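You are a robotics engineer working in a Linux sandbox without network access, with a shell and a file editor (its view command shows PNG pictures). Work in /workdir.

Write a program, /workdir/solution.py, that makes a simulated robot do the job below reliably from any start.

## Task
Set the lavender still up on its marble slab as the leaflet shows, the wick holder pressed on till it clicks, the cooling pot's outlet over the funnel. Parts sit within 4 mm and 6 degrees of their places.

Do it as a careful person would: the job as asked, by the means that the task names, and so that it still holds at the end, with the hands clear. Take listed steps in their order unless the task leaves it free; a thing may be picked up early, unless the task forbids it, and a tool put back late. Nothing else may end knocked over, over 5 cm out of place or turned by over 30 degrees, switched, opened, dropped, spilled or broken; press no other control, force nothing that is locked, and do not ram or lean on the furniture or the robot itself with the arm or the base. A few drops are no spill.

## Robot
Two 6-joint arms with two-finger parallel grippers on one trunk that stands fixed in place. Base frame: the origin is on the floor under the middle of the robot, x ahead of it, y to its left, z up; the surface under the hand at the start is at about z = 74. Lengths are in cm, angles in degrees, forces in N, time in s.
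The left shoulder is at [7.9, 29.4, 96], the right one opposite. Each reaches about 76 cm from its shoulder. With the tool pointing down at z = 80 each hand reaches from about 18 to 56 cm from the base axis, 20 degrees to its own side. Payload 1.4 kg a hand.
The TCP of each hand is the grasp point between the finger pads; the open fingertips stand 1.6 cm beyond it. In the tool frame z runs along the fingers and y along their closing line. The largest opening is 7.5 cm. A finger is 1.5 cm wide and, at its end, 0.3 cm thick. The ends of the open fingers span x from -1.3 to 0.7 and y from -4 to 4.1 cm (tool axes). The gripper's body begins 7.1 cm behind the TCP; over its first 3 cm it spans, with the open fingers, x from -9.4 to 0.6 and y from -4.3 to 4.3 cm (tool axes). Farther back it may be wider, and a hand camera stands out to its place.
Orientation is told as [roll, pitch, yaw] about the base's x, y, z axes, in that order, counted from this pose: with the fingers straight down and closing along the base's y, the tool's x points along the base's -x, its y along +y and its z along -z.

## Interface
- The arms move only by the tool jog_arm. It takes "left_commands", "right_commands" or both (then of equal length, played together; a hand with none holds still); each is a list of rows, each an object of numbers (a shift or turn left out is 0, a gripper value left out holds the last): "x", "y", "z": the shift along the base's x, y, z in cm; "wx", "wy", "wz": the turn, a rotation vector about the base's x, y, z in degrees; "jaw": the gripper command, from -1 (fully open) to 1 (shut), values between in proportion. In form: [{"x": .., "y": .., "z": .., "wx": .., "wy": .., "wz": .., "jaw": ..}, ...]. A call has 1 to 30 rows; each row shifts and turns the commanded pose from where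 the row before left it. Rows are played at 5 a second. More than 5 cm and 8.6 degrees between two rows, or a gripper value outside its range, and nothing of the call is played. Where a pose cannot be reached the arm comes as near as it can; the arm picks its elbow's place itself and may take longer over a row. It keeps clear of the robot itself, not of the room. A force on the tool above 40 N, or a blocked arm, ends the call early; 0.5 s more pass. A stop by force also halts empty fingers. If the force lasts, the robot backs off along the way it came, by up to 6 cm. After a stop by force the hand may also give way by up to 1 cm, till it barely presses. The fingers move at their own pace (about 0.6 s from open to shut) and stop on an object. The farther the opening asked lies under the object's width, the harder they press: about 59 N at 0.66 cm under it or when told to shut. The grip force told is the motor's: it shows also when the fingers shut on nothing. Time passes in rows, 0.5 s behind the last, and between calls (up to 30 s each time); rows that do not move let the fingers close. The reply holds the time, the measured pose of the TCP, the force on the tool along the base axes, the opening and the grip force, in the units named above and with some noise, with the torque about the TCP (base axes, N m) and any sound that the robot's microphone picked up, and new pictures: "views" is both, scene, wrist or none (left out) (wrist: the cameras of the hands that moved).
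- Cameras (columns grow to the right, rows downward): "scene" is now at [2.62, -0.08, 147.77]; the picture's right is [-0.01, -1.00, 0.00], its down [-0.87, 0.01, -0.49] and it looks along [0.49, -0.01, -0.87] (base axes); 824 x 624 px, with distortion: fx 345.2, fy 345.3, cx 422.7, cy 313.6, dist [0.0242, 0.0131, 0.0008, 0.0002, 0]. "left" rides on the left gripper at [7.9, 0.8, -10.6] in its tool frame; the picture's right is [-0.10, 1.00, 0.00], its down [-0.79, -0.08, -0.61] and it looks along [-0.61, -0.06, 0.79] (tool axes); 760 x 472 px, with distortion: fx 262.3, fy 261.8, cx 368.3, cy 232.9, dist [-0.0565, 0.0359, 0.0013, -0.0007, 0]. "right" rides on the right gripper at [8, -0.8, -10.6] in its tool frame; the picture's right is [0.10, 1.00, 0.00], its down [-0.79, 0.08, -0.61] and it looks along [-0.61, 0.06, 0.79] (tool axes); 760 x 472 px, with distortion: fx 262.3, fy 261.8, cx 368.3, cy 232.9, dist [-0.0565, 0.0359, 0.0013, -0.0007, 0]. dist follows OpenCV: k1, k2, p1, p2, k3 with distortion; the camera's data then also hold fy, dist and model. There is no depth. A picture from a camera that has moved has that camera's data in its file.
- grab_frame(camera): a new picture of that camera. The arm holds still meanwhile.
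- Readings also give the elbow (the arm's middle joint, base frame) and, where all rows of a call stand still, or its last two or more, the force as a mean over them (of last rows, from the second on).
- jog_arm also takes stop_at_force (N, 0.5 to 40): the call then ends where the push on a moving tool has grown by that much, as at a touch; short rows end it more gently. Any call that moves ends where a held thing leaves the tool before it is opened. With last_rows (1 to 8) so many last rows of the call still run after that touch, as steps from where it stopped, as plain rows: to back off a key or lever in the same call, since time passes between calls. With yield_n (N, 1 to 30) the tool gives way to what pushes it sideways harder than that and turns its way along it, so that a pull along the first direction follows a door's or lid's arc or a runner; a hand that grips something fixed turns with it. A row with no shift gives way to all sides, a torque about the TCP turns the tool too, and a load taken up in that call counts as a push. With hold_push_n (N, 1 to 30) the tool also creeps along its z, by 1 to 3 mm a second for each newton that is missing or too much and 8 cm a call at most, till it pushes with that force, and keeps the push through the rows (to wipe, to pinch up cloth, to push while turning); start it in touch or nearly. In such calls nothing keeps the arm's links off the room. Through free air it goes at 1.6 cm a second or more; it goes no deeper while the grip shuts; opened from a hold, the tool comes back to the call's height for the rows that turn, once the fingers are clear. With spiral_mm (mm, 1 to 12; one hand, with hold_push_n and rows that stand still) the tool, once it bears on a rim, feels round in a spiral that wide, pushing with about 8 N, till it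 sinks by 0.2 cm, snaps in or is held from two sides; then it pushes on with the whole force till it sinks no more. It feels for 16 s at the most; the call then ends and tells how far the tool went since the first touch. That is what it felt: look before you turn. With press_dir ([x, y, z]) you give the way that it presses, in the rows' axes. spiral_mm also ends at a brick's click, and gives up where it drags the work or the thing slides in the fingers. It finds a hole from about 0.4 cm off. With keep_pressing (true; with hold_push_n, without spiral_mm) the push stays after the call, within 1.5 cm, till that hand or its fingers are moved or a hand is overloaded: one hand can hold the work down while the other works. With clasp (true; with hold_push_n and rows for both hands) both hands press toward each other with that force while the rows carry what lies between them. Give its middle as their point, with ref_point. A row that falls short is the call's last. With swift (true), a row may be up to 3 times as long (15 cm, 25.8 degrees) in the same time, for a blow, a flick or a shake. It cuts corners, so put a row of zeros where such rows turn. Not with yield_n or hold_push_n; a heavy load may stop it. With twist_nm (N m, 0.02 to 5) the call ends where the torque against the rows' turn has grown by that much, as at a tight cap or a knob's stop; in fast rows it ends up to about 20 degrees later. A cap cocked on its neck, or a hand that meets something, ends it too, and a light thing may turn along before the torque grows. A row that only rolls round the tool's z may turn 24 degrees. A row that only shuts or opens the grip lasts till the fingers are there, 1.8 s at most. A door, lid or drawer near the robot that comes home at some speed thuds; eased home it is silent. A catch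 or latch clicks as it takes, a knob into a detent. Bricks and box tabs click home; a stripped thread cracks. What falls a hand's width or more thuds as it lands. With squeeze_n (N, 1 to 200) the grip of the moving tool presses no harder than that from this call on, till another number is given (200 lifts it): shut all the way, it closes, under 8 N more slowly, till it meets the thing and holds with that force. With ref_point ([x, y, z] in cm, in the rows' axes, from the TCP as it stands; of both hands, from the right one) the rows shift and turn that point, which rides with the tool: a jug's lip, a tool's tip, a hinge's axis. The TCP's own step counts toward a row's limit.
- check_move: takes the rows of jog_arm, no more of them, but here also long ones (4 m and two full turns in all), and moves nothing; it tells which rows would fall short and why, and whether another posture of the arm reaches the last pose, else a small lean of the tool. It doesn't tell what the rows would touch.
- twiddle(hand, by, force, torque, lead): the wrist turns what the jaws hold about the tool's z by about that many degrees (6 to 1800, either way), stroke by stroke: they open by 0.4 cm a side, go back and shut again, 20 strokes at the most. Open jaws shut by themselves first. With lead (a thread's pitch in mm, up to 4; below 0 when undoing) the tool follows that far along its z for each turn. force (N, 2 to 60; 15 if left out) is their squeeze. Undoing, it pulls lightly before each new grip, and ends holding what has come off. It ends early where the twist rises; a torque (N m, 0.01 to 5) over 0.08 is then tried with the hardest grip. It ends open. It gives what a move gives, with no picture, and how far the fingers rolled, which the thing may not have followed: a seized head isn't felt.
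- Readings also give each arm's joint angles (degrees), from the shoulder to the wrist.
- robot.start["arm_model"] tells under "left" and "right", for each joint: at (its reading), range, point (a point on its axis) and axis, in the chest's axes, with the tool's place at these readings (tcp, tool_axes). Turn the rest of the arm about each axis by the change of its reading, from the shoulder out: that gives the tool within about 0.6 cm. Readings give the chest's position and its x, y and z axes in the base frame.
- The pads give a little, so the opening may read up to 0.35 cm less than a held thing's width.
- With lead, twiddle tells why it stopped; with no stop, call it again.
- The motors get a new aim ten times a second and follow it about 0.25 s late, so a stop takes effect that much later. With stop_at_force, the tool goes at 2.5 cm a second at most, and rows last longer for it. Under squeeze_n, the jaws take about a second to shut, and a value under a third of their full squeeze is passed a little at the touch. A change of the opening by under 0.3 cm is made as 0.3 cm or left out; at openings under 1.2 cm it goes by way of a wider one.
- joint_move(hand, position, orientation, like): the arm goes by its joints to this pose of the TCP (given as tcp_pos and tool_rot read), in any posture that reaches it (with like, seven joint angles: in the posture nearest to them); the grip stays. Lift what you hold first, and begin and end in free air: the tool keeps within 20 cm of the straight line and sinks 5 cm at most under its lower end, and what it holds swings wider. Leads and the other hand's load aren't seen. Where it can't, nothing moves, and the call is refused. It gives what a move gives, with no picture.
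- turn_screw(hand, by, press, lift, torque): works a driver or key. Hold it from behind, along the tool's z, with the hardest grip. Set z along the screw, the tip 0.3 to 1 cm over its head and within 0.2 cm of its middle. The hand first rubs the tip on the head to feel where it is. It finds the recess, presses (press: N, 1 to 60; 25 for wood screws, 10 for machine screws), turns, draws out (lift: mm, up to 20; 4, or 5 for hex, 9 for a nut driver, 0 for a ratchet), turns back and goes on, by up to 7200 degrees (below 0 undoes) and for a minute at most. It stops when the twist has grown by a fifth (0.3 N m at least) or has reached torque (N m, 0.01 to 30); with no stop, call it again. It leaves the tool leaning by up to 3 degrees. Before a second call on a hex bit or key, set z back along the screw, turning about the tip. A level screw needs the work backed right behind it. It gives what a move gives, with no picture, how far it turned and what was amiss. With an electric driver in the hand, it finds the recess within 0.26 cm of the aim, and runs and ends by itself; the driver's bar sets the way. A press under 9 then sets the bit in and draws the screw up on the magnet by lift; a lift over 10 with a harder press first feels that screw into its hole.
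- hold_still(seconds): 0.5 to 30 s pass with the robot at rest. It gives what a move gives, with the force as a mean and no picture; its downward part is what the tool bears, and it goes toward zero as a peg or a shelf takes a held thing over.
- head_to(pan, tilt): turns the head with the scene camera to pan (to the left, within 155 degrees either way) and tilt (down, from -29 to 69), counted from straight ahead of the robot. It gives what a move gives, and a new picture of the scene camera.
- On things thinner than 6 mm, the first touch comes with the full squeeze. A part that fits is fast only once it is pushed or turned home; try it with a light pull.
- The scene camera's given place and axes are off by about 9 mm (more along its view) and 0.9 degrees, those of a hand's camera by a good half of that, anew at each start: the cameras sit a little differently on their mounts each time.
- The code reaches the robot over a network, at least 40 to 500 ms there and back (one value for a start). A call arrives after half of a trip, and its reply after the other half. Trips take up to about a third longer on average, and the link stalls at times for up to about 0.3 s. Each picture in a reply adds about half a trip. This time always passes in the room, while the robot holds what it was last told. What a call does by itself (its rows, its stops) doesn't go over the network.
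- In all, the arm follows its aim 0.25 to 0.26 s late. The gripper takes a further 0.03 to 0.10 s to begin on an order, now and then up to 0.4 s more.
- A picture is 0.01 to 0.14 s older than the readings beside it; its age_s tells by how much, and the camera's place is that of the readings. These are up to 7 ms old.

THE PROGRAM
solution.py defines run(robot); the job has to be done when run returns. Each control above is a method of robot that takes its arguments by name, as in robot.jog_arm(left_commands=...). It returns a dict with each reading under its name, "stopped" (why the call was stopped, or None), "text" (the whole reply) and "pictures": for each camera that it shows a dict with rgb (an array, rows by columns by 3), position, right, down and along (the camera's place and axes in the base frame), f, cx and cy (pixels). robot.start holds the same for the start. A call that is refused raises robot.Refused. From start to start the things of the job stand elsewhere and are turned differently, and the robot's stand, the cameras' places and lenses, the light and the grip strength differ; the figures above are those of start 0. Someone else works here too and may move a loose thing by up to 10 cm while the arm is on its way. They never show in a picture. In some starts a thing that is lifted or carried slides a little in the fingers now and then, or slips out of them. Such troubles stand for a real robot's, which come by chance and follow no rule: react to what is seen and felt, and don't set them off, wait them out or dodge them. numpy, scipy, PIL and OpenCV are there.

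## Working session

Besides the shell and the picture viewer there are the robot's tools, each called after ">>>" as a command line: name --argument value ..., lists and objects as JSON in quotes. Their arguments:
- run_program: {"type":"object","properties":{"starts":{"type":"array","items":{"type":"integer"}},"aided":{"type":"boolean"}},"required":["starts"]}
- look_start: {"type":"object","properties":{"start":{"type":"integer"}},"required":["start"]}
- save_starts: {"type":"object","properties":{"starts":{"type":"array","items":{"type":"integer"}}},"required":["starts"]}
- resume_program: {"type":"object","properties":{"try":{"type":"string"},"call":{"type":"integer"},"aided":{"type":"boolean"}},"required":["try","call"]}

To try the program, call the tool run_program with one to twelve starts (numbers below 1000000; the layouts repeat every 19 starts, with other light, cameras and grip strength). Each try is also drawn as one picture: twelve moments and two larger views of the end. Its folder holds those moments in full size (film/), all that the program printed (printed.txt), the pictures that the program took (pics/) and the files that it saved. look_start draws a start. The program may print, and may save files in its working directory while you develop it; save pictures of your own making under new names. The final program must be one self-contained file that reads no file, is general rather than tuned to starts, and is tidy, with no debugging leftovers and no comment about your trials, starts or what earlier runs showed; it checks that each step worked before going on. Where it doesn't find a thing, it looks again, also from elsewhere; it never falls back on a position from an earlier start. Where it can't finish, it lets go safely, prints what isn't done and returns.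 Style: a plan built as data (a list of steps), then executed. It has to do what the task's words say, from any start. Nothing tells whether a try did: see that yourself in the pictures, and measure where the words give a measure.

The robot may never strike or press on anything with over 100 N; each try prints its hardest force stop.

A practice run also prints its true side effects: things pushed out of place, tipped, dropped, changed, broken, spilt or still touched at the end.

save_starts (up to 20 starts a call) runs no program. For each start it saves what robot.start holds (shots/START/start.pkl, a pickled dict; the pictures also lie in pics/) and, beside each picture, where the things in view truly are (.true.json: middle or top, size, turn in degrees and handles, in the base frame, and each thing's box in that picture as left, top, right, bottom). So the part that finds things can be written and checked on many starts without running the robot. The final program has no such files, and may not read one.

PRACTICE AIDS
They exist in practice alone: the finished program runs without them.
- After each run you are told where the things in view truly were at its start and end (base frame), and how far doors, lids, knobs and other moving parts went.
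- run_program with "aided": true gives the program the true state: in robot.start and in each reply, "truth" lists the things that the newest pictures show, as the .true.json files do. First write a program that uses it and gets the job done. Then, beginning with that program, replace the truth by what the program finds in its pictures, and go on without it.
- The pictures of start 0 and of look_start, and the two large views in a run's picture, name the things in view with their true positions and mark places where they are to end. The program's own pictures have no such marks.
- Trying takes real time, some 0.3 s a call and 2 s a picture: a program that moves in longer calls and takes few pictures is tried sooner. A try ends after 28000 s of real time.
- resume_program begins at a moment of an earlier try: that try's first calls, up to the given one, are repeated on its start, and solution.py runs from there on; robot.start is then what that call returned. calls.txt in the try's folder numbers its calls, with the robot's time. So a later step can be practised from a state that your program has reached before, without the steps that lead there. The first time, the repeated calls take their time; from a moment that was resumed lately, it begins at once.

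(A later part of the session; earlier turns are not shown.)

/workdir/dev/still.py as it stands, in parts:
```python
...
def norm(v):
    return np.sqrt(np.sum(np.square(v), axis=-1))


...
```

>>> run_program --starts '[2000,2001,2002,2003,2004,2005,2006,2007,2008,2009]'

```text
start 2000: the program ran to its end; ended at 852 s after 353 calls; force stops 0; side effects: none; picture: runs/045_start2000/film.png
truly, at the start (base frame, cm): marble slab middle [48.9, -14.4, 75.0], turned 69.0 degrees; spirit burner middle [27.2, 2.1, 75.6], turned -141.0 degrees; iron trivet middle [29.6, -22.3, 76.9], turned -100.0 degrees; copper boiler middle [50.6, 10.0, 77.7], turned -168.0 degrees; copper column middle [35.0, 34.0, 76.8], turned -120.0 degrees; lavender sieve middle [29.6, 12.7, 77.0], turned -4.0 degrees; onion dome middle [67.3, 25.5, 77.3], turned -70.0 degrees; scent flask middle [56.8, -64.6, 76.5], turned 40.0 degrees; little funnel middle [33.0, -31.5, 75.4], turned -66.0 degrees; walnut pedestal middle [31.1, -46.8, 77.5], turned -163.0 degrees; cooling pot middle [41.7, -48.5, 77.7], turned -99.0 degrees; cooling coil middle [76.6, -46.0, 79.2], turned 150.0 degrees; swan neck pipe middle [58.5, -48.0, 79.4], turned -90.0 degrees; still thermometer middle [32.9, -58.5, 75.1], turned 150.0 degrees; wick holder middle [30.1, 21.5, 74.9], turned -138.0 degrees; pipe holder middle [56.0, -48.0, 77.2], turned -90.0 degrees
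truly, at the end (base frame, cm): marble slab middle [48.9, -14.4, 75.0], turned 69.0 degrees; spirit burner middle [45.6, -23.1, 77.0], turned 168.0 degrees; iron trivet middle [45.5, -23.2, 78.3], turned 159.0 degrees; copper boiler middle [45.6, -23.2, 84.1], turned 121.0 degrees; copper column middle [45.5, -23.2, 89.4], turned -47.0 degrees; onion dome middle [45.6, -23.1, 94.6], turned -96.0 degrees; scent flask middle [52.8, -3.7, 77.9], turned 81.0 degrees; little funnel middle [52.8, -3.6, 80.6], turned -88.0 degrees; walnut pedestal middle [50.3, -10.4, 78.9], turned -39.0 degrees; cooling pot middle [51.0, -8.5, 85.5], turned 72.0 degrees; cooling coil middle [50.4, -10.4, 87.9], turned 174.0 degrees; swan neck pipe middle [47.9, -16.8, 96.7], turned 69.0 degrees; still thermometer middle [45.6, -23.1, 101.5], turned 151.0 degrees; pipe holder middle [55.9, -48.0, 77.2], turned -90.0 degrees; spindle holder middle [37.5, 80.5, 76.2], turned -90.0 degrees
The still is set up.

start 2001: the program ran to its end; ended at 924 s after 375 calls; force stops 1, the hardest at 40 N; side effects: none; picture: runs/045_start2001/film.png
truly, at the start (base frame, cm): marble slab middle [46.1, -2.7, 75.0], turned 155.0 degrees; spirit burner middle [35.9, 47.7, 75.6], turned 55.0 degrees; iron trivet middle [30.7, 27.8, 76.9], turned 118.0 degrees; copper boiler middle [56.5, 20.7, 77.7], turned 83.0 degrees; copper column middle [70.8, 42.5, 76.8], turned 116.0 degrees; lavender sieve middle [43.2, 33.9, 77.0], turned -170.0 degrees; onion dome middle [53.4, 37.7, 77.3], turned -129.0 degrees; scent flask middle [35.8, -35.9, 76.5], turned 84.0 degrees; little funnel middle [72.3, -39.3, 75.4], turned -49.0 degrees; walnut pedestal middle [50.5, -49.0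, 77.5], turned -71.0 degrees; cooling pot middle [37.4, -23.0, 77.7], turned 176.0 degrees; cooling coil middle [44.7, -35.7, 79.2], turned 121.0 degrees; swan neck pipe middle [63.5, -33.0, 79.4], turned -90.0 degrees; still thermometer middle [54.9, -19.2, 75.1], turned -51.0 degrees; wick holder middle [40.2, 24.3, 74.9], turned 144.0 degrees; pipe holder middle [61.0, -33.0, 77.2], turned -90.0 degrees
truly, at the end (base frame, cm): marble slab middle [46.1, -2.7, 75.0], turned 155.0 degrees; spirit burner middle [54.6, -6.7, 77.0], turned 46.0 degrees; iron trivet middle [54.4, -6.6, 78.3], turned 155.0 degrees; copper boiler middle [54.4, -6.7, 84.1], turned 62.0 degrees; copper column middle [54.5, -6.7, 89.4], turned 86.0 degrees; onion dome middle [54.5, -6.7, 94.6], turned -138.0 degrees; scent flask middle [35.8, 2.2, 77.9], turned 74.0 degrees; little funnel middle [35.8, 2.2, 80.6], turned 45.0 degrees; walnut pedestal middle [42.3, -0.8, 78.9], turned -22.0 degrees; cooling pot middle [40.5, -0.1, 85.5], turned 157.0 degrees; cooling coil middle [42.3, -0.8, 87.9], turned -140.0 degrees; swan neck pipe middle [48.4, -3.7, 96.7], turned 154.0 degrees; still thermometer middle [54.5, -6.6, 101.5], turned -22.0 degrees; wick holder middle [54.6, -6.7, 78.7], turned 124.0 degrees
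Trouble with the wick holder: the wick holder does not go into its seat.
Trouble with the burner: the wick holder hangs so that it can't be put in its place.
Trouble with the burner: stopped in row 7 (left hand): the force on the tool passed its limit at 40 N (the readings are from after the stop); the commanded pose is now the measured one.
Trouble with the burner: the burner is not where it should be.
The still is set up.

start 2002: the program ran to its end; ended at 749 s after 286 calls; force stops 0; side effects: none; picture: runs/045_start2002/film.png
truly, at the start (base frame, cm): marble slab middle [39.2, -1.9, 75.0], turned -67.0 degrees; spirit burner middle [37.9, 40.7, 75.6], turned 140.0 degrees; iron trivet middle [35.1, 24.2, 76.9], turned 89.0 degrees; copper boiler middle [50.2, 30.0, 77.7], turned 162.0 degrees; copper column middle [57.3, 14.3, 76.8], turned 52.0 degrees; lavender sieve middle [63.2, 30.3, 77.0], turned 32.0 degrees; onion dome middle [28.9, 42.4, 77.3], turned -80.0 degrees; scent flask middle [28.1, -38.5, 76.5], turned -15.0 degrees; little funnel middle [54.9, -18.2, 75.4], turned 91.0 degrees; walnut pedestal middle [28.4, -24.6, 77.5], turned 7.0 degrees; cooling pot middle [42.2, -30.6, 77.7], turned 48.0 degrees; cooling coil middle [41.7, -49.4, 79.2], turned 103.0 degrees; swan neck pipe middle [57.5, -42.9, 79.4], turned -91.0 degrees; still thermometer middle [59.3, -5.4, 75.1], turned 76.0 degrees; wick holder middle [31.1, 34.1, 74.9], turned 93.0 degrees; pipe holder middle [55.0, -42.8, 77.2], turned -91.0 degrees
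truly, at the end (base frame, cm): marble slab middle [39.2, -1.9, 75.0], turned -67.0 degrees; iron trivet middle [35.4, 6.7, 78.3], turned 113.0 degrees; copper boiler middle [35.3, 6.7, 84.1], turned 119.0 degrees; copper column middle [35.2, 6.7, 89.4], turned 29.0 degrees; onion dome middle [35.3, 6.7, 94.6], turned 139.0 degrees; scent flask middle [43.6, -12.3, 77.9], turned 3.0 degrees; little funnel middle [43.6, -12.3, 80.6], turned 135.0 degrees; walnut pedestal middle [40.8, -5.7, 78.9], turned -130.0 degrees; cooling pot middle [41.5, -7.5, 85.5], turned -68.0 degrees; cooling coil middle [40.8, -5.7, 87.9], turned -174.0 degrees; swan neck pipe middle [38.0, 0.5, 96.7], turned -66.0 degrees; still thermometer middle [35.3, 6.7, 101.5], turned 73.0 degrees; pipe holder middle [55.0, -42.8, 77.2], turned -91.0 degrees
The still is set up.

start 2003: the program ran to its end; ended at 691 s after 279 calls; force stops 0; side effects: none; picture: runs/045_start2003/film.png
truly, at the start (base frame, cm): marble slab middle [38.6, 2.5, 75.0], turned -96.0 degrees; spirit burner middle [63.1, 45.4, 75.6], turned -82.0 degrees; iron trivet middle [29.8, 28.6, 76.9], turned 19.0 degrees; copper boiler middle [44.5, 25.6, 77.7], turned -3.0 degrees; copper column middle [61.1, 36.9, 76.8], turned 89.0 degrees; lavender sieve middle [49.6, 49.3, 77.0], turned -43.0 degrees; onion dome middle [50.2, 37.0, 77.3], turned -95.0 degrees; scent flask middle [39.5, -19.3, 76.5], turned -72.0 degrees; little funnel middle [61.3, -37.9, 75.4], turned 107.0 degrees; walnut pedestal middle [53.7, 2.7, 77.5], turned -169.0 degrees; cooling pot middle [44.3, -30.1, 77.7], turned 90.0 degrees; cooling coil middle [30.5, -33.5, 79.2], turned -96.0 degrees; swan neck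 pipe middle [57.0, -19.3, 79.4], turned -86.0 degrees; still thermometer middle [71.9, -20.2, 75.1], turned -58.0 degrees; wick holder middle [57.0, 23.8, 74.9], turned -21.0 degrees; pipe holder middle [54.5, -19.4, 77.2], turned -86.0 degrees
truly, at the end (base frame, cm): marble slab middle [38.6, 2.5, 75.0], turned -96.0 degrees; iron trivet middle [39.5, 11.8, 78.3], turned 84.0 degrees; copper boiler middle [39.5, 11.8, 84.1], turned -40.0 degrees; copper column middle [39.5, 11.8, 89.4], turned 19.0 degrees; onion dome middle [39.5, 11.9, 94.6], turned -96.0 degrees; scent flask middle [37.3, -8.8, 77.9], turned -8.0 degrees; little funnel middle [37.2, -8.7, 80.6], turned -174.0 degrees; walnut pedestal middle [38.1, -1.6, 78.9], turned -136.0 degrees; cooling pot middle [37.8, -3.6, 85.5], turned -97.0 degrees; cooling coil middle [38.0, -1.5, 87.9], turned -117.0 degrees; swan neck pipe middle [38.7, 5.1, 96.7], turned -96.0 degrees; still thermometer middle [39.4, 11.9, 101.5], turned -20.0 degrees
The still is set up.

start 2004: the program ran to its end; ended at 783 s after 319 calls; force stops 0; side effects: none; picture: runs/045_start2004/film.png
truly, at the start (base frame, cm): marble slab middle [46.0, -7.9, 75.0], turned -162.0 degrees; spirit burner middle [27.5, 14.7, 75.6], turned -65.0 degrees; iron trivet middle [42.1, 40.2, 76.9], turned 176.0 degrees; copper boiler middle [56.1, 16.8, 77.7], turned -1.0 degrees; copper column middle [35.0, 28.8, 76.8], turned -4.0 degrees; lavender sieve middle [44.9, 16.4, 77.0], turned 95.0 degrees; onion dome middle [65.9, 32.5, 77.3], turned -171.0 degrees; scent flask middle [41.4, -32.6, 76.5], turned 14.0 degrees; little funnel middle [31.8, -33.4, 75.4], turned -158.0 degrees; walnut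 pedestal middle [31.2, -24.8, 77.5], turned -4.0 degrees; cooling pot middle [38.0, -46.0, 77.7], turned -7.0 degrees; cooling coil middle [66.0, -34.4, 79.2], turned -52.0 degrees; swan neck pipe middle [55.4, -36.1, 79.4], turned -90.0 degrees; still thermometer middle [51.6, -54.2, 75.1], turned -154.0 degrees; wick holder middle [34.9, 10.4, 74.9], turned -30.0 degrees; pipe holder middle [52.9, -36.1, 77.2], turned -90.0 degrees
truly, at the end (base frame, cm): marble slab middle [46.0, -7.9, 75.0], turned -162.0 degrees; spirit burner middle [54.9, -4.9, 77.0], turned -106.0 degrees; iron trivet middle [54.7, -4.8, 78.3], turned -161.0 degrees; copper boiler middle [54.7, -4.9, 84.1], turned -23.0 degrees; copper column middle [54.6, -4.9, 89.4], turned -39.0 degrees; onion dome middle [54.6, -4.9, 94.6], turned 146.0 degrees; scent flask middle [35.1, -11.4, 77.9], turned 108.0 degrees; little funnel middle [35.1, -11.3, 80.6], turned -27.0 degrees; walnut pedestal middle [42.1, -9.2, 78.9], turned -47.0 degrees; cooling pot middle [40.1, -9.8, 85.5], turned -161.0 degrees; cooling coil middle [41.9, -9.2, 87.9], turned 0.0 degrees; swan neck pipe middle [48.3, -7.1, 96.7], turned -161.0 degrees; still thermometer middle [54.7, -4.8, 101.5], turned -89.0 degrees; pipe holder middle [52.8, -36.1, 77.2], turned -90.0 degrees
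Trouble with the column: stopped in row 7 (left hand): the held thing left the tool; the commanded pose is now the measured one.
Trouble with the flask: stopped in row 6 (right hand): the held thing left the tool; the commanded pose is now the measured one.
The still is set up.

start 2005: the program ran to its end; ended at 1370 s after 436 calls; force stops 0; side effects: none; picture: runs/045_start2005/film.png
truly, at the start (base frame, cm): marble slab middle [46.1, -13.7, 75.0], turned -87.0 degrees; spirit burner middle [43.3, 40.5, 75.6], turned -68.0 degrees; iron trivet middle [44.1, 14.3, 76.9], turned 82.0 degrees; copper boiler middle [56.3, 14.7, 77.7], turned -88.0 degrees; copper column middle [67.9, 27.1, 76.8], turned 163.0 degrees; lavender sieve middle [33.0, 22.7, 77.0], turned 168.0 degrees; onion dome middle [55.5, 26.1, 77.3], turned 91.0 degrees; scent flask middle [42.3, -37.6, 76.5], turned -73.0 degrees; little funnel middle [50.5, -37.7, 75.4], turned -24.0 degrees; walnut pedestal middle [33.2, -23.1, 77.5], turned -175.0 degrees; cooling pot middle [61.5, -18.0, 77.7], turned 68.0 degrees; cooling coil middle [36.3, -53.1, 79.2], turned -56.0 degrees; swan neck pipe middle [63.5, -43.0, 79.4], turned -90.0 degrees; still thermometer middle [76.6, -38.8, 75.1], turned 100.0 degrees; wick holder middle [61.1, 0.0, 74.9], turned -10.0 degrees; pipe holder middle [61.0, -43.0, 77.2], turned -90.0 degrees
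truly, at the end (base frame, cm): marble slab middle [46.1, -13.7, 75.0], turned -87.0 degrees; spirit burner middle [45.7, -4.4, 77.0], turned -83.0 degrees; iron trivet middle [45.5, -4.5, 78.3], turned 93.0 degrees; copper boiler middle [45.5, -4.5, 84.1], turned -117.0 degrees; copper column middle [45.5, -4.6, 89.4], turned 143.0 degrees; onion dome middle [45.6, -4.6, 94.6], turned 19.0 degrees; scent flask middle [46.8, -25.0, 77.9], turned -48.0 degrees; little funnel middle [46.8, -25.0, 80.6], turned 40.0 degrees; walnut pedestal middle [46.3, -17.9, 78.9], turned 125.0 degrees; cooling pot middle [46.4, -19.9, 85.5], turned -89.0 degrees; cooling coil middle [46.3, -18.0, 87.9], turned 43.0 degrees; swan neck pipe middle [45.9, -11.3, 96.7], turned -87.0 degrees; still thermometer middle [77.8, -38.8, 75.0], turned 96.0 degrees; pipe holder middle [60.3, -43.0, 77.2], turned -90.0 degrees
Trouble with the burner: the burner is not where it should be.
Trouble with the thermometer: the fingers did not close on the thermometer as they should.
Trouble with the thermometer: the fingers did not close on the thermometer as they should.
Trouble with the thermometer: the fingers did not close on the thermometer as they should.
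Trouble with the thermometer: no arm can take the thermometer to its place.
Trouble with the thermometer: no arm can take the thermometer to its place.
Trouble with the thermometer: no arm can take the thermometer to its place.
Trouble with the thermometer: no arm can take the thermometer to its place.
Trouble with the thermometer: no arm can take the thermometer to its place.
Stopped: the thermometer does not get to its place.
Not done: thermometer onto pipe.

start 2006: the program ran to its end; ended at 679 s after 266 calls; force stops 0; side effects: none; picture: runs/045_start2006/film.png
truly, at the start (base frame, cm): marble slab middle [43.3, -5.6, 75.0], turned -153.0 degrees; spirit burner middle [32.7, 40.2, 75.6], turned -168.0 degrees; iron trivet middle [35.7, 20.6, 76.9], turned 104.0 degrees; copper boiler middle [56.5, 16.2, 77.7], turned -95.0 degrees; copper column middle [33.6, 30.2, 76.8], turned -180.0 degrees; lavender sieve middle [54.0, 41.8, 77.0], turned -129.0 degrees; onion dome middle [64.8, 37.9, 77.3], turned -109.0 degrees; scent flask middle [45.3, -23.2, 76.5], turned -17.0 degrees; little funnel middle [46.5, -49.3, 75.4], turned -87.0 degrees; walnut pedestal middle [31.3, -46.5, 77.5], turned 103.0 degrees; cooling pot middle [44.5, -33.6, 77.7], turned -91.0 degrees; cooling coil middle [67.8, -43.0, 79.2], turned -179.0 degrees; swan neck pipe middle [58.2, -37.3, 79.4], turned -86.0 degrees; still thermometer middle [35.3, -30.0, 75.1], turned -38.0 degrees; wick holder middle [58.8, 29.1, 74.9], turned -154.0 degrees; pipe holder middle [55.7, -37.5, 77.2], turned -86.0 degrees
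truly, at the end (base frame, cm): marble slab middle [43.3, -5.6, 75.0], turned -153.0 degrees; spirit burner middle [51.6, -1.4, 77.0], turned -156.0 degrees; iron trivet middle [51.4, -1.4, 78.3], turned 27.0 degrees; copper boiler middle [51.4, -1.4, 84.1], turned -104.0 degrees; copper column middle [51.3, -1.4, 89.4], turned 81.0 degrees; onion dome middle [51.4, -1.4, 94.6], turned -149.0 degrees; scent flask middle [33.1, -10.9, 77.9], turned 49.0 degrees; little funnel middle [33.0, -10.9, 80.6], turned -85.0 degrees; walnut pedestal middle [39.6, -7.5, 78.9], turned 179.0 degrees; cooling pot middle [37.9, -8.4, 85.5], turned -153.0 degrees; cooling coil middle [39.6, -7.6, 87.9], turned -94.0 degrees; swan neck pipe middle [45.5, -4.5, 96.7], turned -152.0 degrees; still thermometer middle [51.4, -1.3, 101.5], turned -73.0 degrees; wick holder middle [51.6, -1.4, 78.8], turned 174.0 degrees; pipe holder middle [55.7, -37.5, 77.2], turned -87.0 degrees
The still is set up.

start 2007: the program ran to its end; ended at 726 s after 284 calls; force stops 0; side effects: none; picture: runs/045_start2007/film.png
truly, at the start (base frame, cm): marble slab middle [36.3, 0.5, 75.0], turned -86.0 degrees; spirit burner middle [41.3, 46.3, 75.6], turned -133.0 degrees; iron trivet middle [29.7, 28.5, 76.9], turned -107.0 degrees; copper boiler middle [42.6, 28.5, 77.7], turned 175.0 degrees; copper column middle [51.1, 4.0, 76.8], turned 87.0 degrees; lavender sieve middle [30.0, 46.3, 77.0], turned -179.0 degrees; onion dome middle [56.7, 31.7, 77.3], turned -168.0 degrees; scent flask middle [54.3, -7.7, 76.5], turned 59.0 degrees; little funnel middle [47.7, -3.3, 75.4], turned 86.0 degrees; walnut pedestal middle [26.1, -37.5, 77.5], turned 78.0 degrees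; cooling pot middle [24.6, -26.9, 77.7], turned -86.0 degrees; cooling coil middle [35.9, -32.8, 79.2], turned -176.0 degrees; swan neck pipe middle [60.9, -34.5, 79.4], turned -82.0 degrees; still thermometer middle [51.8, -15.4, 75.1], turned -87.0 degrees; wick holder middle [23.8, 7.4, 74.9], turned -163.0 degrees; leaflet middle [69.8, 1.2, 87.3], turned -86.0 degrees
truly, at the end (base frame, cm): marble slab middle [36.3, 0.5, 75.0], turned -86.0 degrees; iron trivet middle [35.6, 9.8, 78.3], turned -87.0 degrees; copper boiler middle [35.6, 9.8, 84.1], turned 103.0 degrees; copper column middle [35.6, 9.7, 89.4], turned 108.0 degrees; onion dome middle [35.6, 9.8, 94.6], turned 161.0 degrees; scent flask middle [36.9, -10.9, 77.9], turned 119.0 degrees; little funnel middle [37.0, -10.9, 80.6], turned 106.0 degrees; walnut pedestal middle [36.6, -3.8, 78.9], turned 81.0 degrees; cooling pot middle [36.6, -5.7, 85.5], turned -87.0 degrees; cooling coil middle [36.5, -3.7, 87.9], turned 156.0 degrees; swan neck pipe middle [36.0, 3.1, 96.7], turned -86.0 degrees; still thermometer middle [35.5, 9.9, 101.5], turned -98.0 degrees; pipe holder middle [58.4, -34.9, 77.2], turned -82.0 degrees
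Trouble with the coil: stopped in row 4 (right hand): the held thing left the tool; the commanded pose is now the measured one.
The still is set up.

start 2008: the program ran to its end; ended at 637 s after 272 calls; force stops 0; side effects: none; picture: runs/045_start2008/film.png
truly, at the start (base frame, cm): marble slab middle [44.3, -12.5, 75.0], turned -133.0 degrees; spirit burner middle [50.3, 33.0, 75.6], turned 138.0 degrees; iron trivet middle [35.8, 21.9, 76.9], turned -46.0 degrees; copper boiler middle [50.1, 13.0, 77.7], turned -18.0 degrees; copper column middle [33.4, 38.6, 76.8], turned 156.0 degrees; lavender sieve middle [64.2, 37.2, 77.0], turned 130.0 degrees; onion dome middle [43.5, 44.6, 77.3], turned -175.0 degrees; scent flask middle [60.5, -52.4, 76.5], turned -64.0 degrees; little funnel middle [66.0, -23.7, 75.4], turned -39.0 degrees; walnut pedestal middle [38.5, -39.3, 77.5], turned 31.0 degrees; cooling pot middle [54.5, -38.5, 77.7], turned -108.0 degrees; cooling coil middle [39.0, -56.8, 79.2], turned 59.0 degrees; swan neck pipe middle [76.8, -40.0, 79.4], turned -86.0 degrees; still thermometer middle [52.1, -55.5, 75.1], turned 155.0 degrees; wick holder middle [57.0, 24.2, 74.9], turned -36.0 degrees
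truly, at the end (base frame, cm): marble slab middle [44.4, -12.5, 75.0], turned -133.0 degrees; spirit burner middle [50.8, -5.7, 77.0], turned 90.0 degrees; iron trivet middle [50.6, -5.8, 78.3], turned -133.0 degrees; copper boiler middle [50.7, -5.8, 84.1], turned -5.0 degrees; copper column middle [50.6, -5.8, 89.4], turned 168.0 degrees; onion dome middle [50.6, -5.9, 94.6], turned 77.0 degrees; scent flask middle [36.6, -20.9, 77.9], turned -90.0 degrees; little funnel middle [36.5, -20.9, 80.6], turned -95.0 degrees; walnut pedestal middle [41.4, -15.6, 78.9], turned 42.0 degrees; cooling pot middle [39.9, -17.0, 85.5], turned -134.0 degrees; cooling coil middle [41.3, -15.7, 87.9], turned 129.0 degrees; swan neck pipe middle [45.8, -10.8, 96.7], turned -134.0 degrees; still thermometer middle [50.5, -6.0, 101.5], turned -178.0 degrees
The still is set up.

start 2009: the program ran to its end; ended at 662 s after 292 calls; force stops 0; side effects: none; picture: runs/045_start2009/film.png
truly, at the start (base frame, cm): marble slab middle [50.8, -14.6, 75.0], turned -88.0 degrees; spirit burner middle [37.6, 1.7, 75.6], turned 8.0 degrees; iron trivet middle [37.4, 22.1, 76.9], turned -86.0 degrees; copper boiler middle [68.0, -9.2, 77.7], turned -7.0 degrees; copper column middle [71.8, 19.2, 76.8], turned -81.0 degrees; lavender sieve middle [45.9, 7.8, 77.0], turned -143.0 degrees; onion dome middle [52.5, 31.4, 77.3], turned -157.0 degrees; scent flask middle [68.9, -29.5, 76.5], turned 40.0 degrees; little funnel middle [68.2, -23.0, 75.4], turned -94.0 degrees; walnut pedestal middle [41.6, -52.2, 77.5], turned 27.0 degrees; cooling pot middle [37.6, -22.1, 77.7], turned 95.0 degrees; cooling coil middle [51.3, -44.2, 79.2], turned -98.0 degrees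; swan neck pipe middle [65.4, -44.2, 79.4], turned -102.0 degrees; still thermometer middle [50.1, -36.8, 75.1], turned -49.0 degrees; wick holder middle [49.1, 16.1, 74.9], turned -83.0 degrees; pipe holder middle [62.9, -43.7, 77.2], turned -102.0 degrees
truly, at the end (base frame, cm): marble slab middle [50.8, -14.6, 75.0], turned -88.0 degrees; spirit burner middle [50.5, -5.3, 77.0], turned -15.0 degrees; iron trivet middle [50.3, -5.2, 78.3], turned -179.0 degrees; copper boiler middle [50.3, -5.3, 84.1], turned 24.0 degrees; copper column middle [50.3, -5.4, 89.4], turned -114.0 degrees; onion dome middle [50.3, -5.4, 94.6], turned -164.0 degrees; scent flask middle [51.2, -26.0, 77.9], turned 80.0 degrees; little funnel middle [51.3, -26.0, 80.6], turned -77.0 degrees; walnut pedestal middle [50.9, -18.8, 78.9], turned 88.0 degrees; cooling pot middle [51.0, -20.7, 85.5], turned -86.0 degrees; cooling coil middle [50.7, -18.7, 87.9], turned -122.0 degrees; swan neck pipe middle [50.5, -12.1, 96.7], turned -88.0 degrees; still thermometer middle [50.3, -5.3, 101.5], turned -55.0 degrees
The still is set up.
```

```bash
cd /workdir; cmp solution.py dev/still.py && echo same; ls runs/045_start2005 | head; ls runs/045_start2005/pics | wc -l; cat runs/045_start2005/printed.txt; cat runs/045_start2001/printed.txt
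cat > dev/chk045.py <<'E'
import numpy as np
R={2000:dict(slab=(48.9,-14.4,69),burner=(45.6,-23.1),trivet=(45.5,-23.2,159),boiler=(45.6,-23.2),column=(45.5,-23.2),dome=(45.6,-23.1),flask=(52.8,-3.7),funnel=(52.8,-3.6),ped=(50.3,-10.4),pot=(51.0,-8.5,72),coil=(50.4,-10.4),pipe=(47.9,-16.8,69),th=(45.6,-23.1)),
2001:dict(slab=(46.1,-2.7,155),burner=(54.6,-6.7),trivet=(54.4,-6.6,155),boiler=(54.4,-6.7),column=(54.5,-6.7),dome=(54.5,-6.7),flask=(35.8,2.2),funnel=(35.8,2.2),ped=(42.3,-0.8),pot=(40.5,-0.1,157),coil=(42.3,-0.8),pipe=(48.4,-3.7,154),th=(54.5,-6.6)),
2002:dict(slab=(39.2,-1.9,-67),trivet=(35.4,6.7,113),boiler=(35.3,6.7),column=(35.2,6.7),dome=(35.3,6.7),flask=(43.6,-12.3),funnel=(43.6,-12.3),ped=(40.8,-5.7),pot=(41.5,-7.5,-68),coil=(40.8,-5.7),pipe=(38.0,0.5,-66),th=(35.3,6.7)),
2003:dict(slab=(38.6,2.5,-96),trivet=(39.5,11.8,84),boiler=(39.5,11.8),column=(39.5,11.8),dome=(39.5,11.9),flask=(37.3,-8.8),funnel=(37.2,-8.7),ped=(38.1,-1.6),pot=(37.8,-3.6,-97),coil=(38.0,-1.5),pipe=(38.7,5.1,-96),th=(39.4,11.9)),
2004:dict(slab=(46.0,-7.9,-162),burner=(54.9,-4.9),trivet=(54.7,-4.8,-161),boiler=(54.7,-4.9),column=(54.6,-4.9),dome=(54.6,-4.9),flask=(35.1,-11.4),funnel=(35.1,-11.3),ped=(42.1,-9.2),pot=(40.1,-9.8,-161),coil=(41.9,-9.2),pipe=(48.3,-7.1,-161),th=(54.7,-4.8)),
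2006:dict(slab=(43.3,-5.6,-153),burner=(51.6,-1.4),trivet=(51.4,-1.4,27),boiler=(51.4,-1.4),column=(51.3,-1.4),dome=(51.4,-1.4),flask=(33.1,-10.9),funnel=(33.0,-10.9),ped=(39.6,-7.5),pot=(37.9,-8.4,-153),coil=(39.6,-7.6),pipe=(45.5,-4.5,-152),th=(51.4,-1.3)),
2007:dict(slab=(36.3,0.5,-86),trivet=(35.6,9.8,-87),boiler=(35.6,9.8),column=(35.6,9.7),dome=(35.6,9.8),flask=(36.9,-10.9),funnel=(37.0,-10.9),ped=(36.6,-3.8),pot=(36.6,-5.7,-87),coil=(36.5,-3.7),pipe=(36.0,3.1,-86),th=(35.5,9.9)),
2008:dict(slab=(44.4,-12.5,-133),burner=(50.8,-5.7),trivet=(50.6,-5.8,-133),boiler=(50.7,-5.8),column=(50.6,-5.8),dome=(50.6,-5.9),flask=(36.6,-20.9),funnel=(36.5,-20.9),ped=(41.4,-15.6),pot=(39.9,-17.0,-134),coil=(41.3,-15.7),pipe=(45.8,-10.8,-134),th=(50.5,-6.0)),
2009:dict(slab=(50.8,-14.6,-88),burner=(50.5,-5.3),trivet=(50.3,-5.2,-179),boiler=(50.3,-5.3),column=(50.3,-5.4),dome=(50.3,-5.4),flask=(51.2,-26.0),funnel=(51.3,-26.0),ped=(50.9,-18.8),pot=(51.0,-20.7,-86),coil=(50.7,-18.7),pipe=(50.5,-12.1,-88),th=(50.3,-5.3))}
X=dict(burner=-9.3,trivet=-9.3,boiler=-9.3,column=-9.3,dome=-9.3,th=-9.3,flask=11.44,funnel=11.44,ped=4.21,coil=4.21,pot=6.14,pipe=-2.55)
for s,d in R.items():
    x,y,a=d['slab'];u=np.array([np.cos(np.radians(a)),np.sin(np.radians(a))])
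    e={k:np.linalg.norm(np.array(v[:2])-(np.array([x,y])+X[k]*u)) for k,v in d.items() if k!='slab'}
    w=max(e,key=e.get)
    print(s,'worst',w,round(e[w]*10,1),'mm; pot',d['pot'][2]-a,'pipe',d['pipe'][2]-a,'trivet',(d['trivet'][2]-a+45)%90-45, {k:round(v*10,1) for k,v in e.items() if v>0.2})
E
python dev/chk045.py
```

```text
same
calls.txt
film
film.png
pics
printed.txt
solution.py
342
Trouble with the burner: the burner is not where it should be.
Trouble with the thermometer: the fingers did not close on the thermometer as they should.
Trouble with the thermometer: the fingers did not close on the thermometer as they should.
Trouble with the thermometer: the fingers did not close on the thermometer as they should.
Trouble with the thermometer: no arm can take the thermometer to its place.
Trouble with the thermometer: no arm can take the thermometer to its place.
Trouble with the thermometer: no arm can take the thermometer to its place.
Trouble with the thermometer: no arm can take the thermometer to its place.
Trouble with the thermometer: no arm can take the thermometer to its place.
Stopped: the thermometer does not get to its place.
Not done: thermometer onto pipe.
Trouble with the wick holder: the wick holder does not go into its seat.
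Trouble with the burner: the wick holder hangs so that it can't be put in its place.
Trouble with the burner: stopped in row 7 (left hand): the force on the tool passed its limit at 40 N (the readings are from after the stop); the commanded pose is now the measured one.
Trouble with the burner: the burner is not where it should be.
The still is set up.
2000 worst funnel 2.3 mm; pot 3 pipe 0 trivet 0 {'flask': np.float64(2.0), 'funnel': np.float64(2.3)}
2001 worst boiler 1.5 mm; pot 2 pipe -1 trivet 0 {}
2002 worst column 3.7 mm; pot -1 pipe 1 trivet 0 {'boiler': np.float64(2.7), 'column': np.float64(3.7), 'dome': np.float64(2.7), 'pipe': np.float64(2.1), 'th': np.float64(2.7)}
2003 worst funnel 2.7 mm; pot -1 pipe 0 trivet 0 {'funnel': np.float64(2.7), 'coil': np.float64(2.5), 'th': np.float64(2.3)}
2004 worst column 2.8 mm; pot 1 pipe 1 trivet 1 {'trivet': np.float64(2.7), 'column': np.float64(2.8), 'dome': np.float64(2.8), 'th': np.float64(2.7)}
2006 worst column 2.9 mm; pot 0 pipe 1 trivet 0 {'column': np.float64(2.9), 'th': np.float64(2.0)}
2007 worst flask 2.0 mm; pot -1 pipe 0 trivet -1 {}
2008 worst th 3.9 mm; pot -1 pipe -1 trivet 0 {'dome': np.float64(2.5), 'pot': np.float64(3.1), 'coil': np.float64(2.6), 'pipe': np.float64(3.8), 'th': np.float64(3.9)}
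2009 worst coil 2.7 mm; pot 2 pipe 0 trivet -1 {'trivet': np.float64(2.0), 'coil': np.float64(2.7), 'pipe': np.float64(2.2)}
```

View /workdir/runs/045_start2005/film.png

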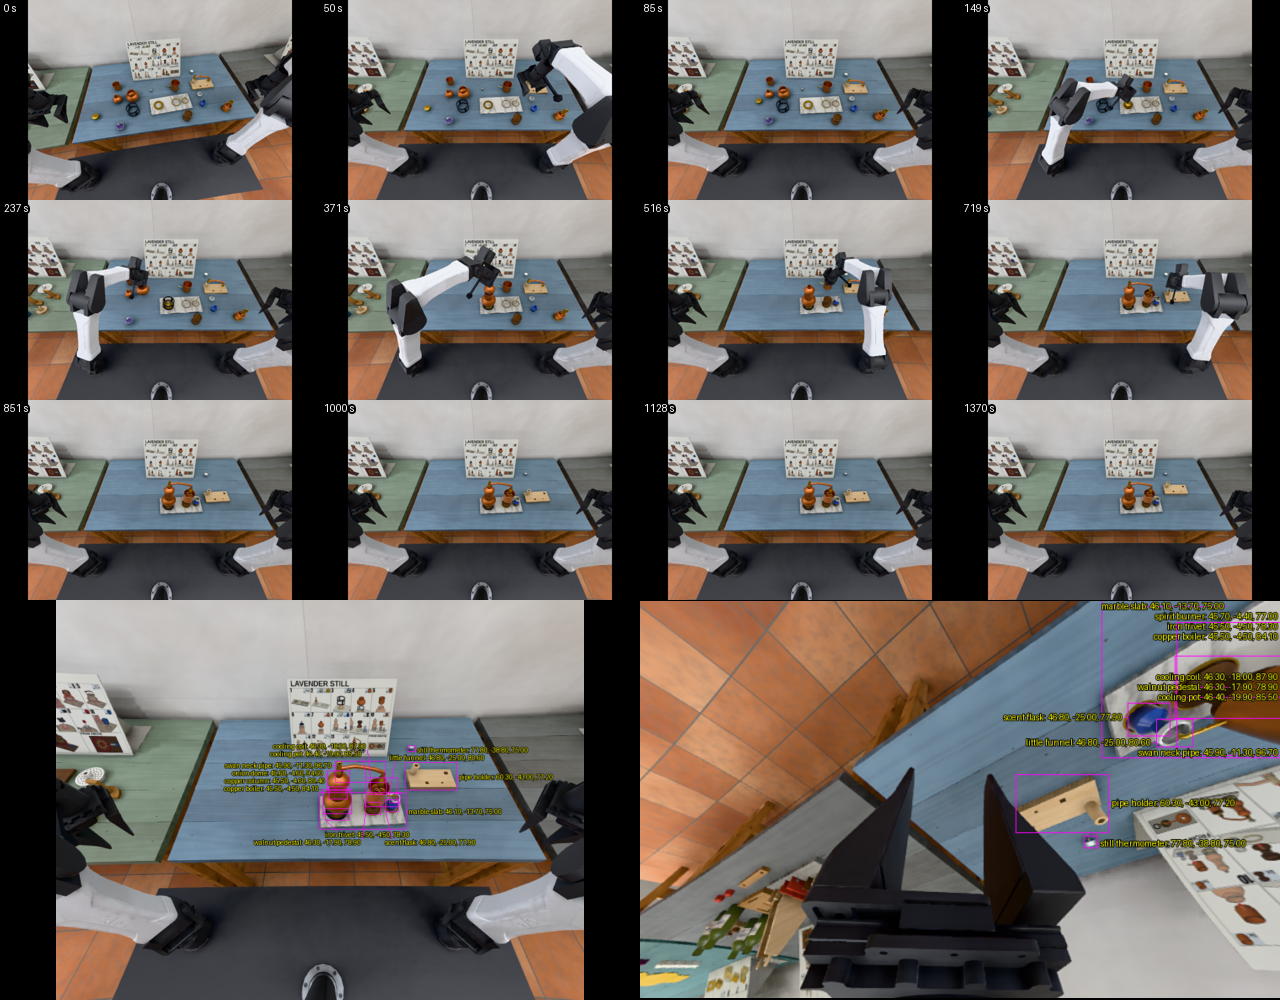

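```bash
cd /workdir; head -5 runs/045_start2005/calls.txt | cut -c1-300; for s in 0 1 2 3 4 5 6 7 8 9; do echo 200$s $(grep -ci "click" runs/045_start200$s/calls.txt); done; sed -n 255,345p runs/045_start2005/calls.txt | cut -c1-200; wc -l dev/src/*.py
```

```text
1 1.2 s joint_move
2 3.5 s jog_arm
3 4.4 s joint_move
4 6.7 s jog_arm
5 8.0 s head_to
2000 0
2001 0
2002 0
2003 0
2004 0
2005 0
2006 0
2007 0
2008 0
2009 0
255 628.0 s jog_arm
256 628.8 s jog_arm
257 631.9 s jog_arm
258 633.0 s jog_arm
259 635.1 s jog_arm
260 638.7 s joint_move
261 642.3 s jog_arm
262 645.4 s jog_arm
263 647.9 s jog_arm
264 649.2 s jog_arm
265 650.5 s jog_arm
266 651.5 s jog_arm
267 653.9 s jog_arm
268 659.8 s jog_arm
269 662.4 s jog_arm
270 664.7 s jog_arm
271 666.0 s jog_arm
272 667.3 s jog_arm
273 668.7 s jog_arm
274 670.0 s jog_arm
275 671.3 s jog_arm
276 672.6 s jog_arm
277 673.6 s jog_arm
278 676.1 s jog_arm
279 677.2 s jog_arm
280 679.3 s jog_arm
281 683.7 s joint_move
282 688.0 s jog_arm
283 690.9 s jog_arm
284 693.5 s jog_arm
285 694.8 s jog_arm
286 695.9 s jog_arm
287 700.9 s jog_arm
288 702.4 s jog_arm
289 704.5 s jog_arm
290 718.7 s joint_move
291 723.1 s jog_arm
292 725.8 s jog_arm
293 728.1 s jog_arm
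294 729.4 s jog_arm
295 730.9 s jog_arm
296 732.2 s jog_arm
297 735.3 s jog_arm
298 737.0 s jog_arm
299 739.4 s jog_arm
300 740.2 s joint_move
301 744.4 s jog_arm
302 745.5 s head_to
303 748.7 s joint_move
304 752.9 s jog_arm
305 754.6 s joint_move
306 757.9 s jog_arm
307 776.7 s joint_move
308 780.9 s jog_arm
309 781.8 s joint_move
310 785.1 s jog_arm
311 786.8 s joint_move
312 791.7 s jog_arm
313 808.6 s joint_move
314 812.5 s jog_arm
315 826.1 s joint_move
316 828.8 s jog_arm
317 831.7 s jog_arm
318 834.0 s jog_arm
319 835.4 s jog_arm
320 836.9 s jog_arm
321 838.2 s jog_arm
322 841.3 s jog_arm
323 842.6 s jog_arm
324 844.5 s jog_arm
325 845.4 s joint_move
326 849.6 s jog_arm
327 850.8 s head_to
328 854.0 s joint_move
329 858.7 s jog_arm
330 860.2 s joint_move
331 863.5 s jog_arm
332 882.0 s joint_move
333 886.2 s jog_arm
334 887.2 s joint_move
335 890.5 s jog_arm
336 892.2 s joint_move
337 897.0 s jog_arm
338 912.5 s joint_move
339 916.6 s jog_arm
340 932.9 s joint_move
341 935.9 s jog_arm
342 939.4 s jog_arm
343 941.7 s jog_arm
344 943.0 s jog_arm
345 946.0 s jog_arm
   306 dev/src/10_geometry.py
   124 dev/src/20_arm.py
   197 dev/src/30_kit.py
   244 dev/src/40_sight.py
   101 dev/src/42_fit.py
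   147 dev/src/45_find.py
   116 dev/src/47_fallen.py
   126 dev/src/50_belief.py
   140 dev/src/55_scene.py
   180 dev/src/60_control.py
   105 dev/src/70_plan.py
   253 dev/src/72_grips.py
   507 dev/src/80_job.py
  2546 total
```

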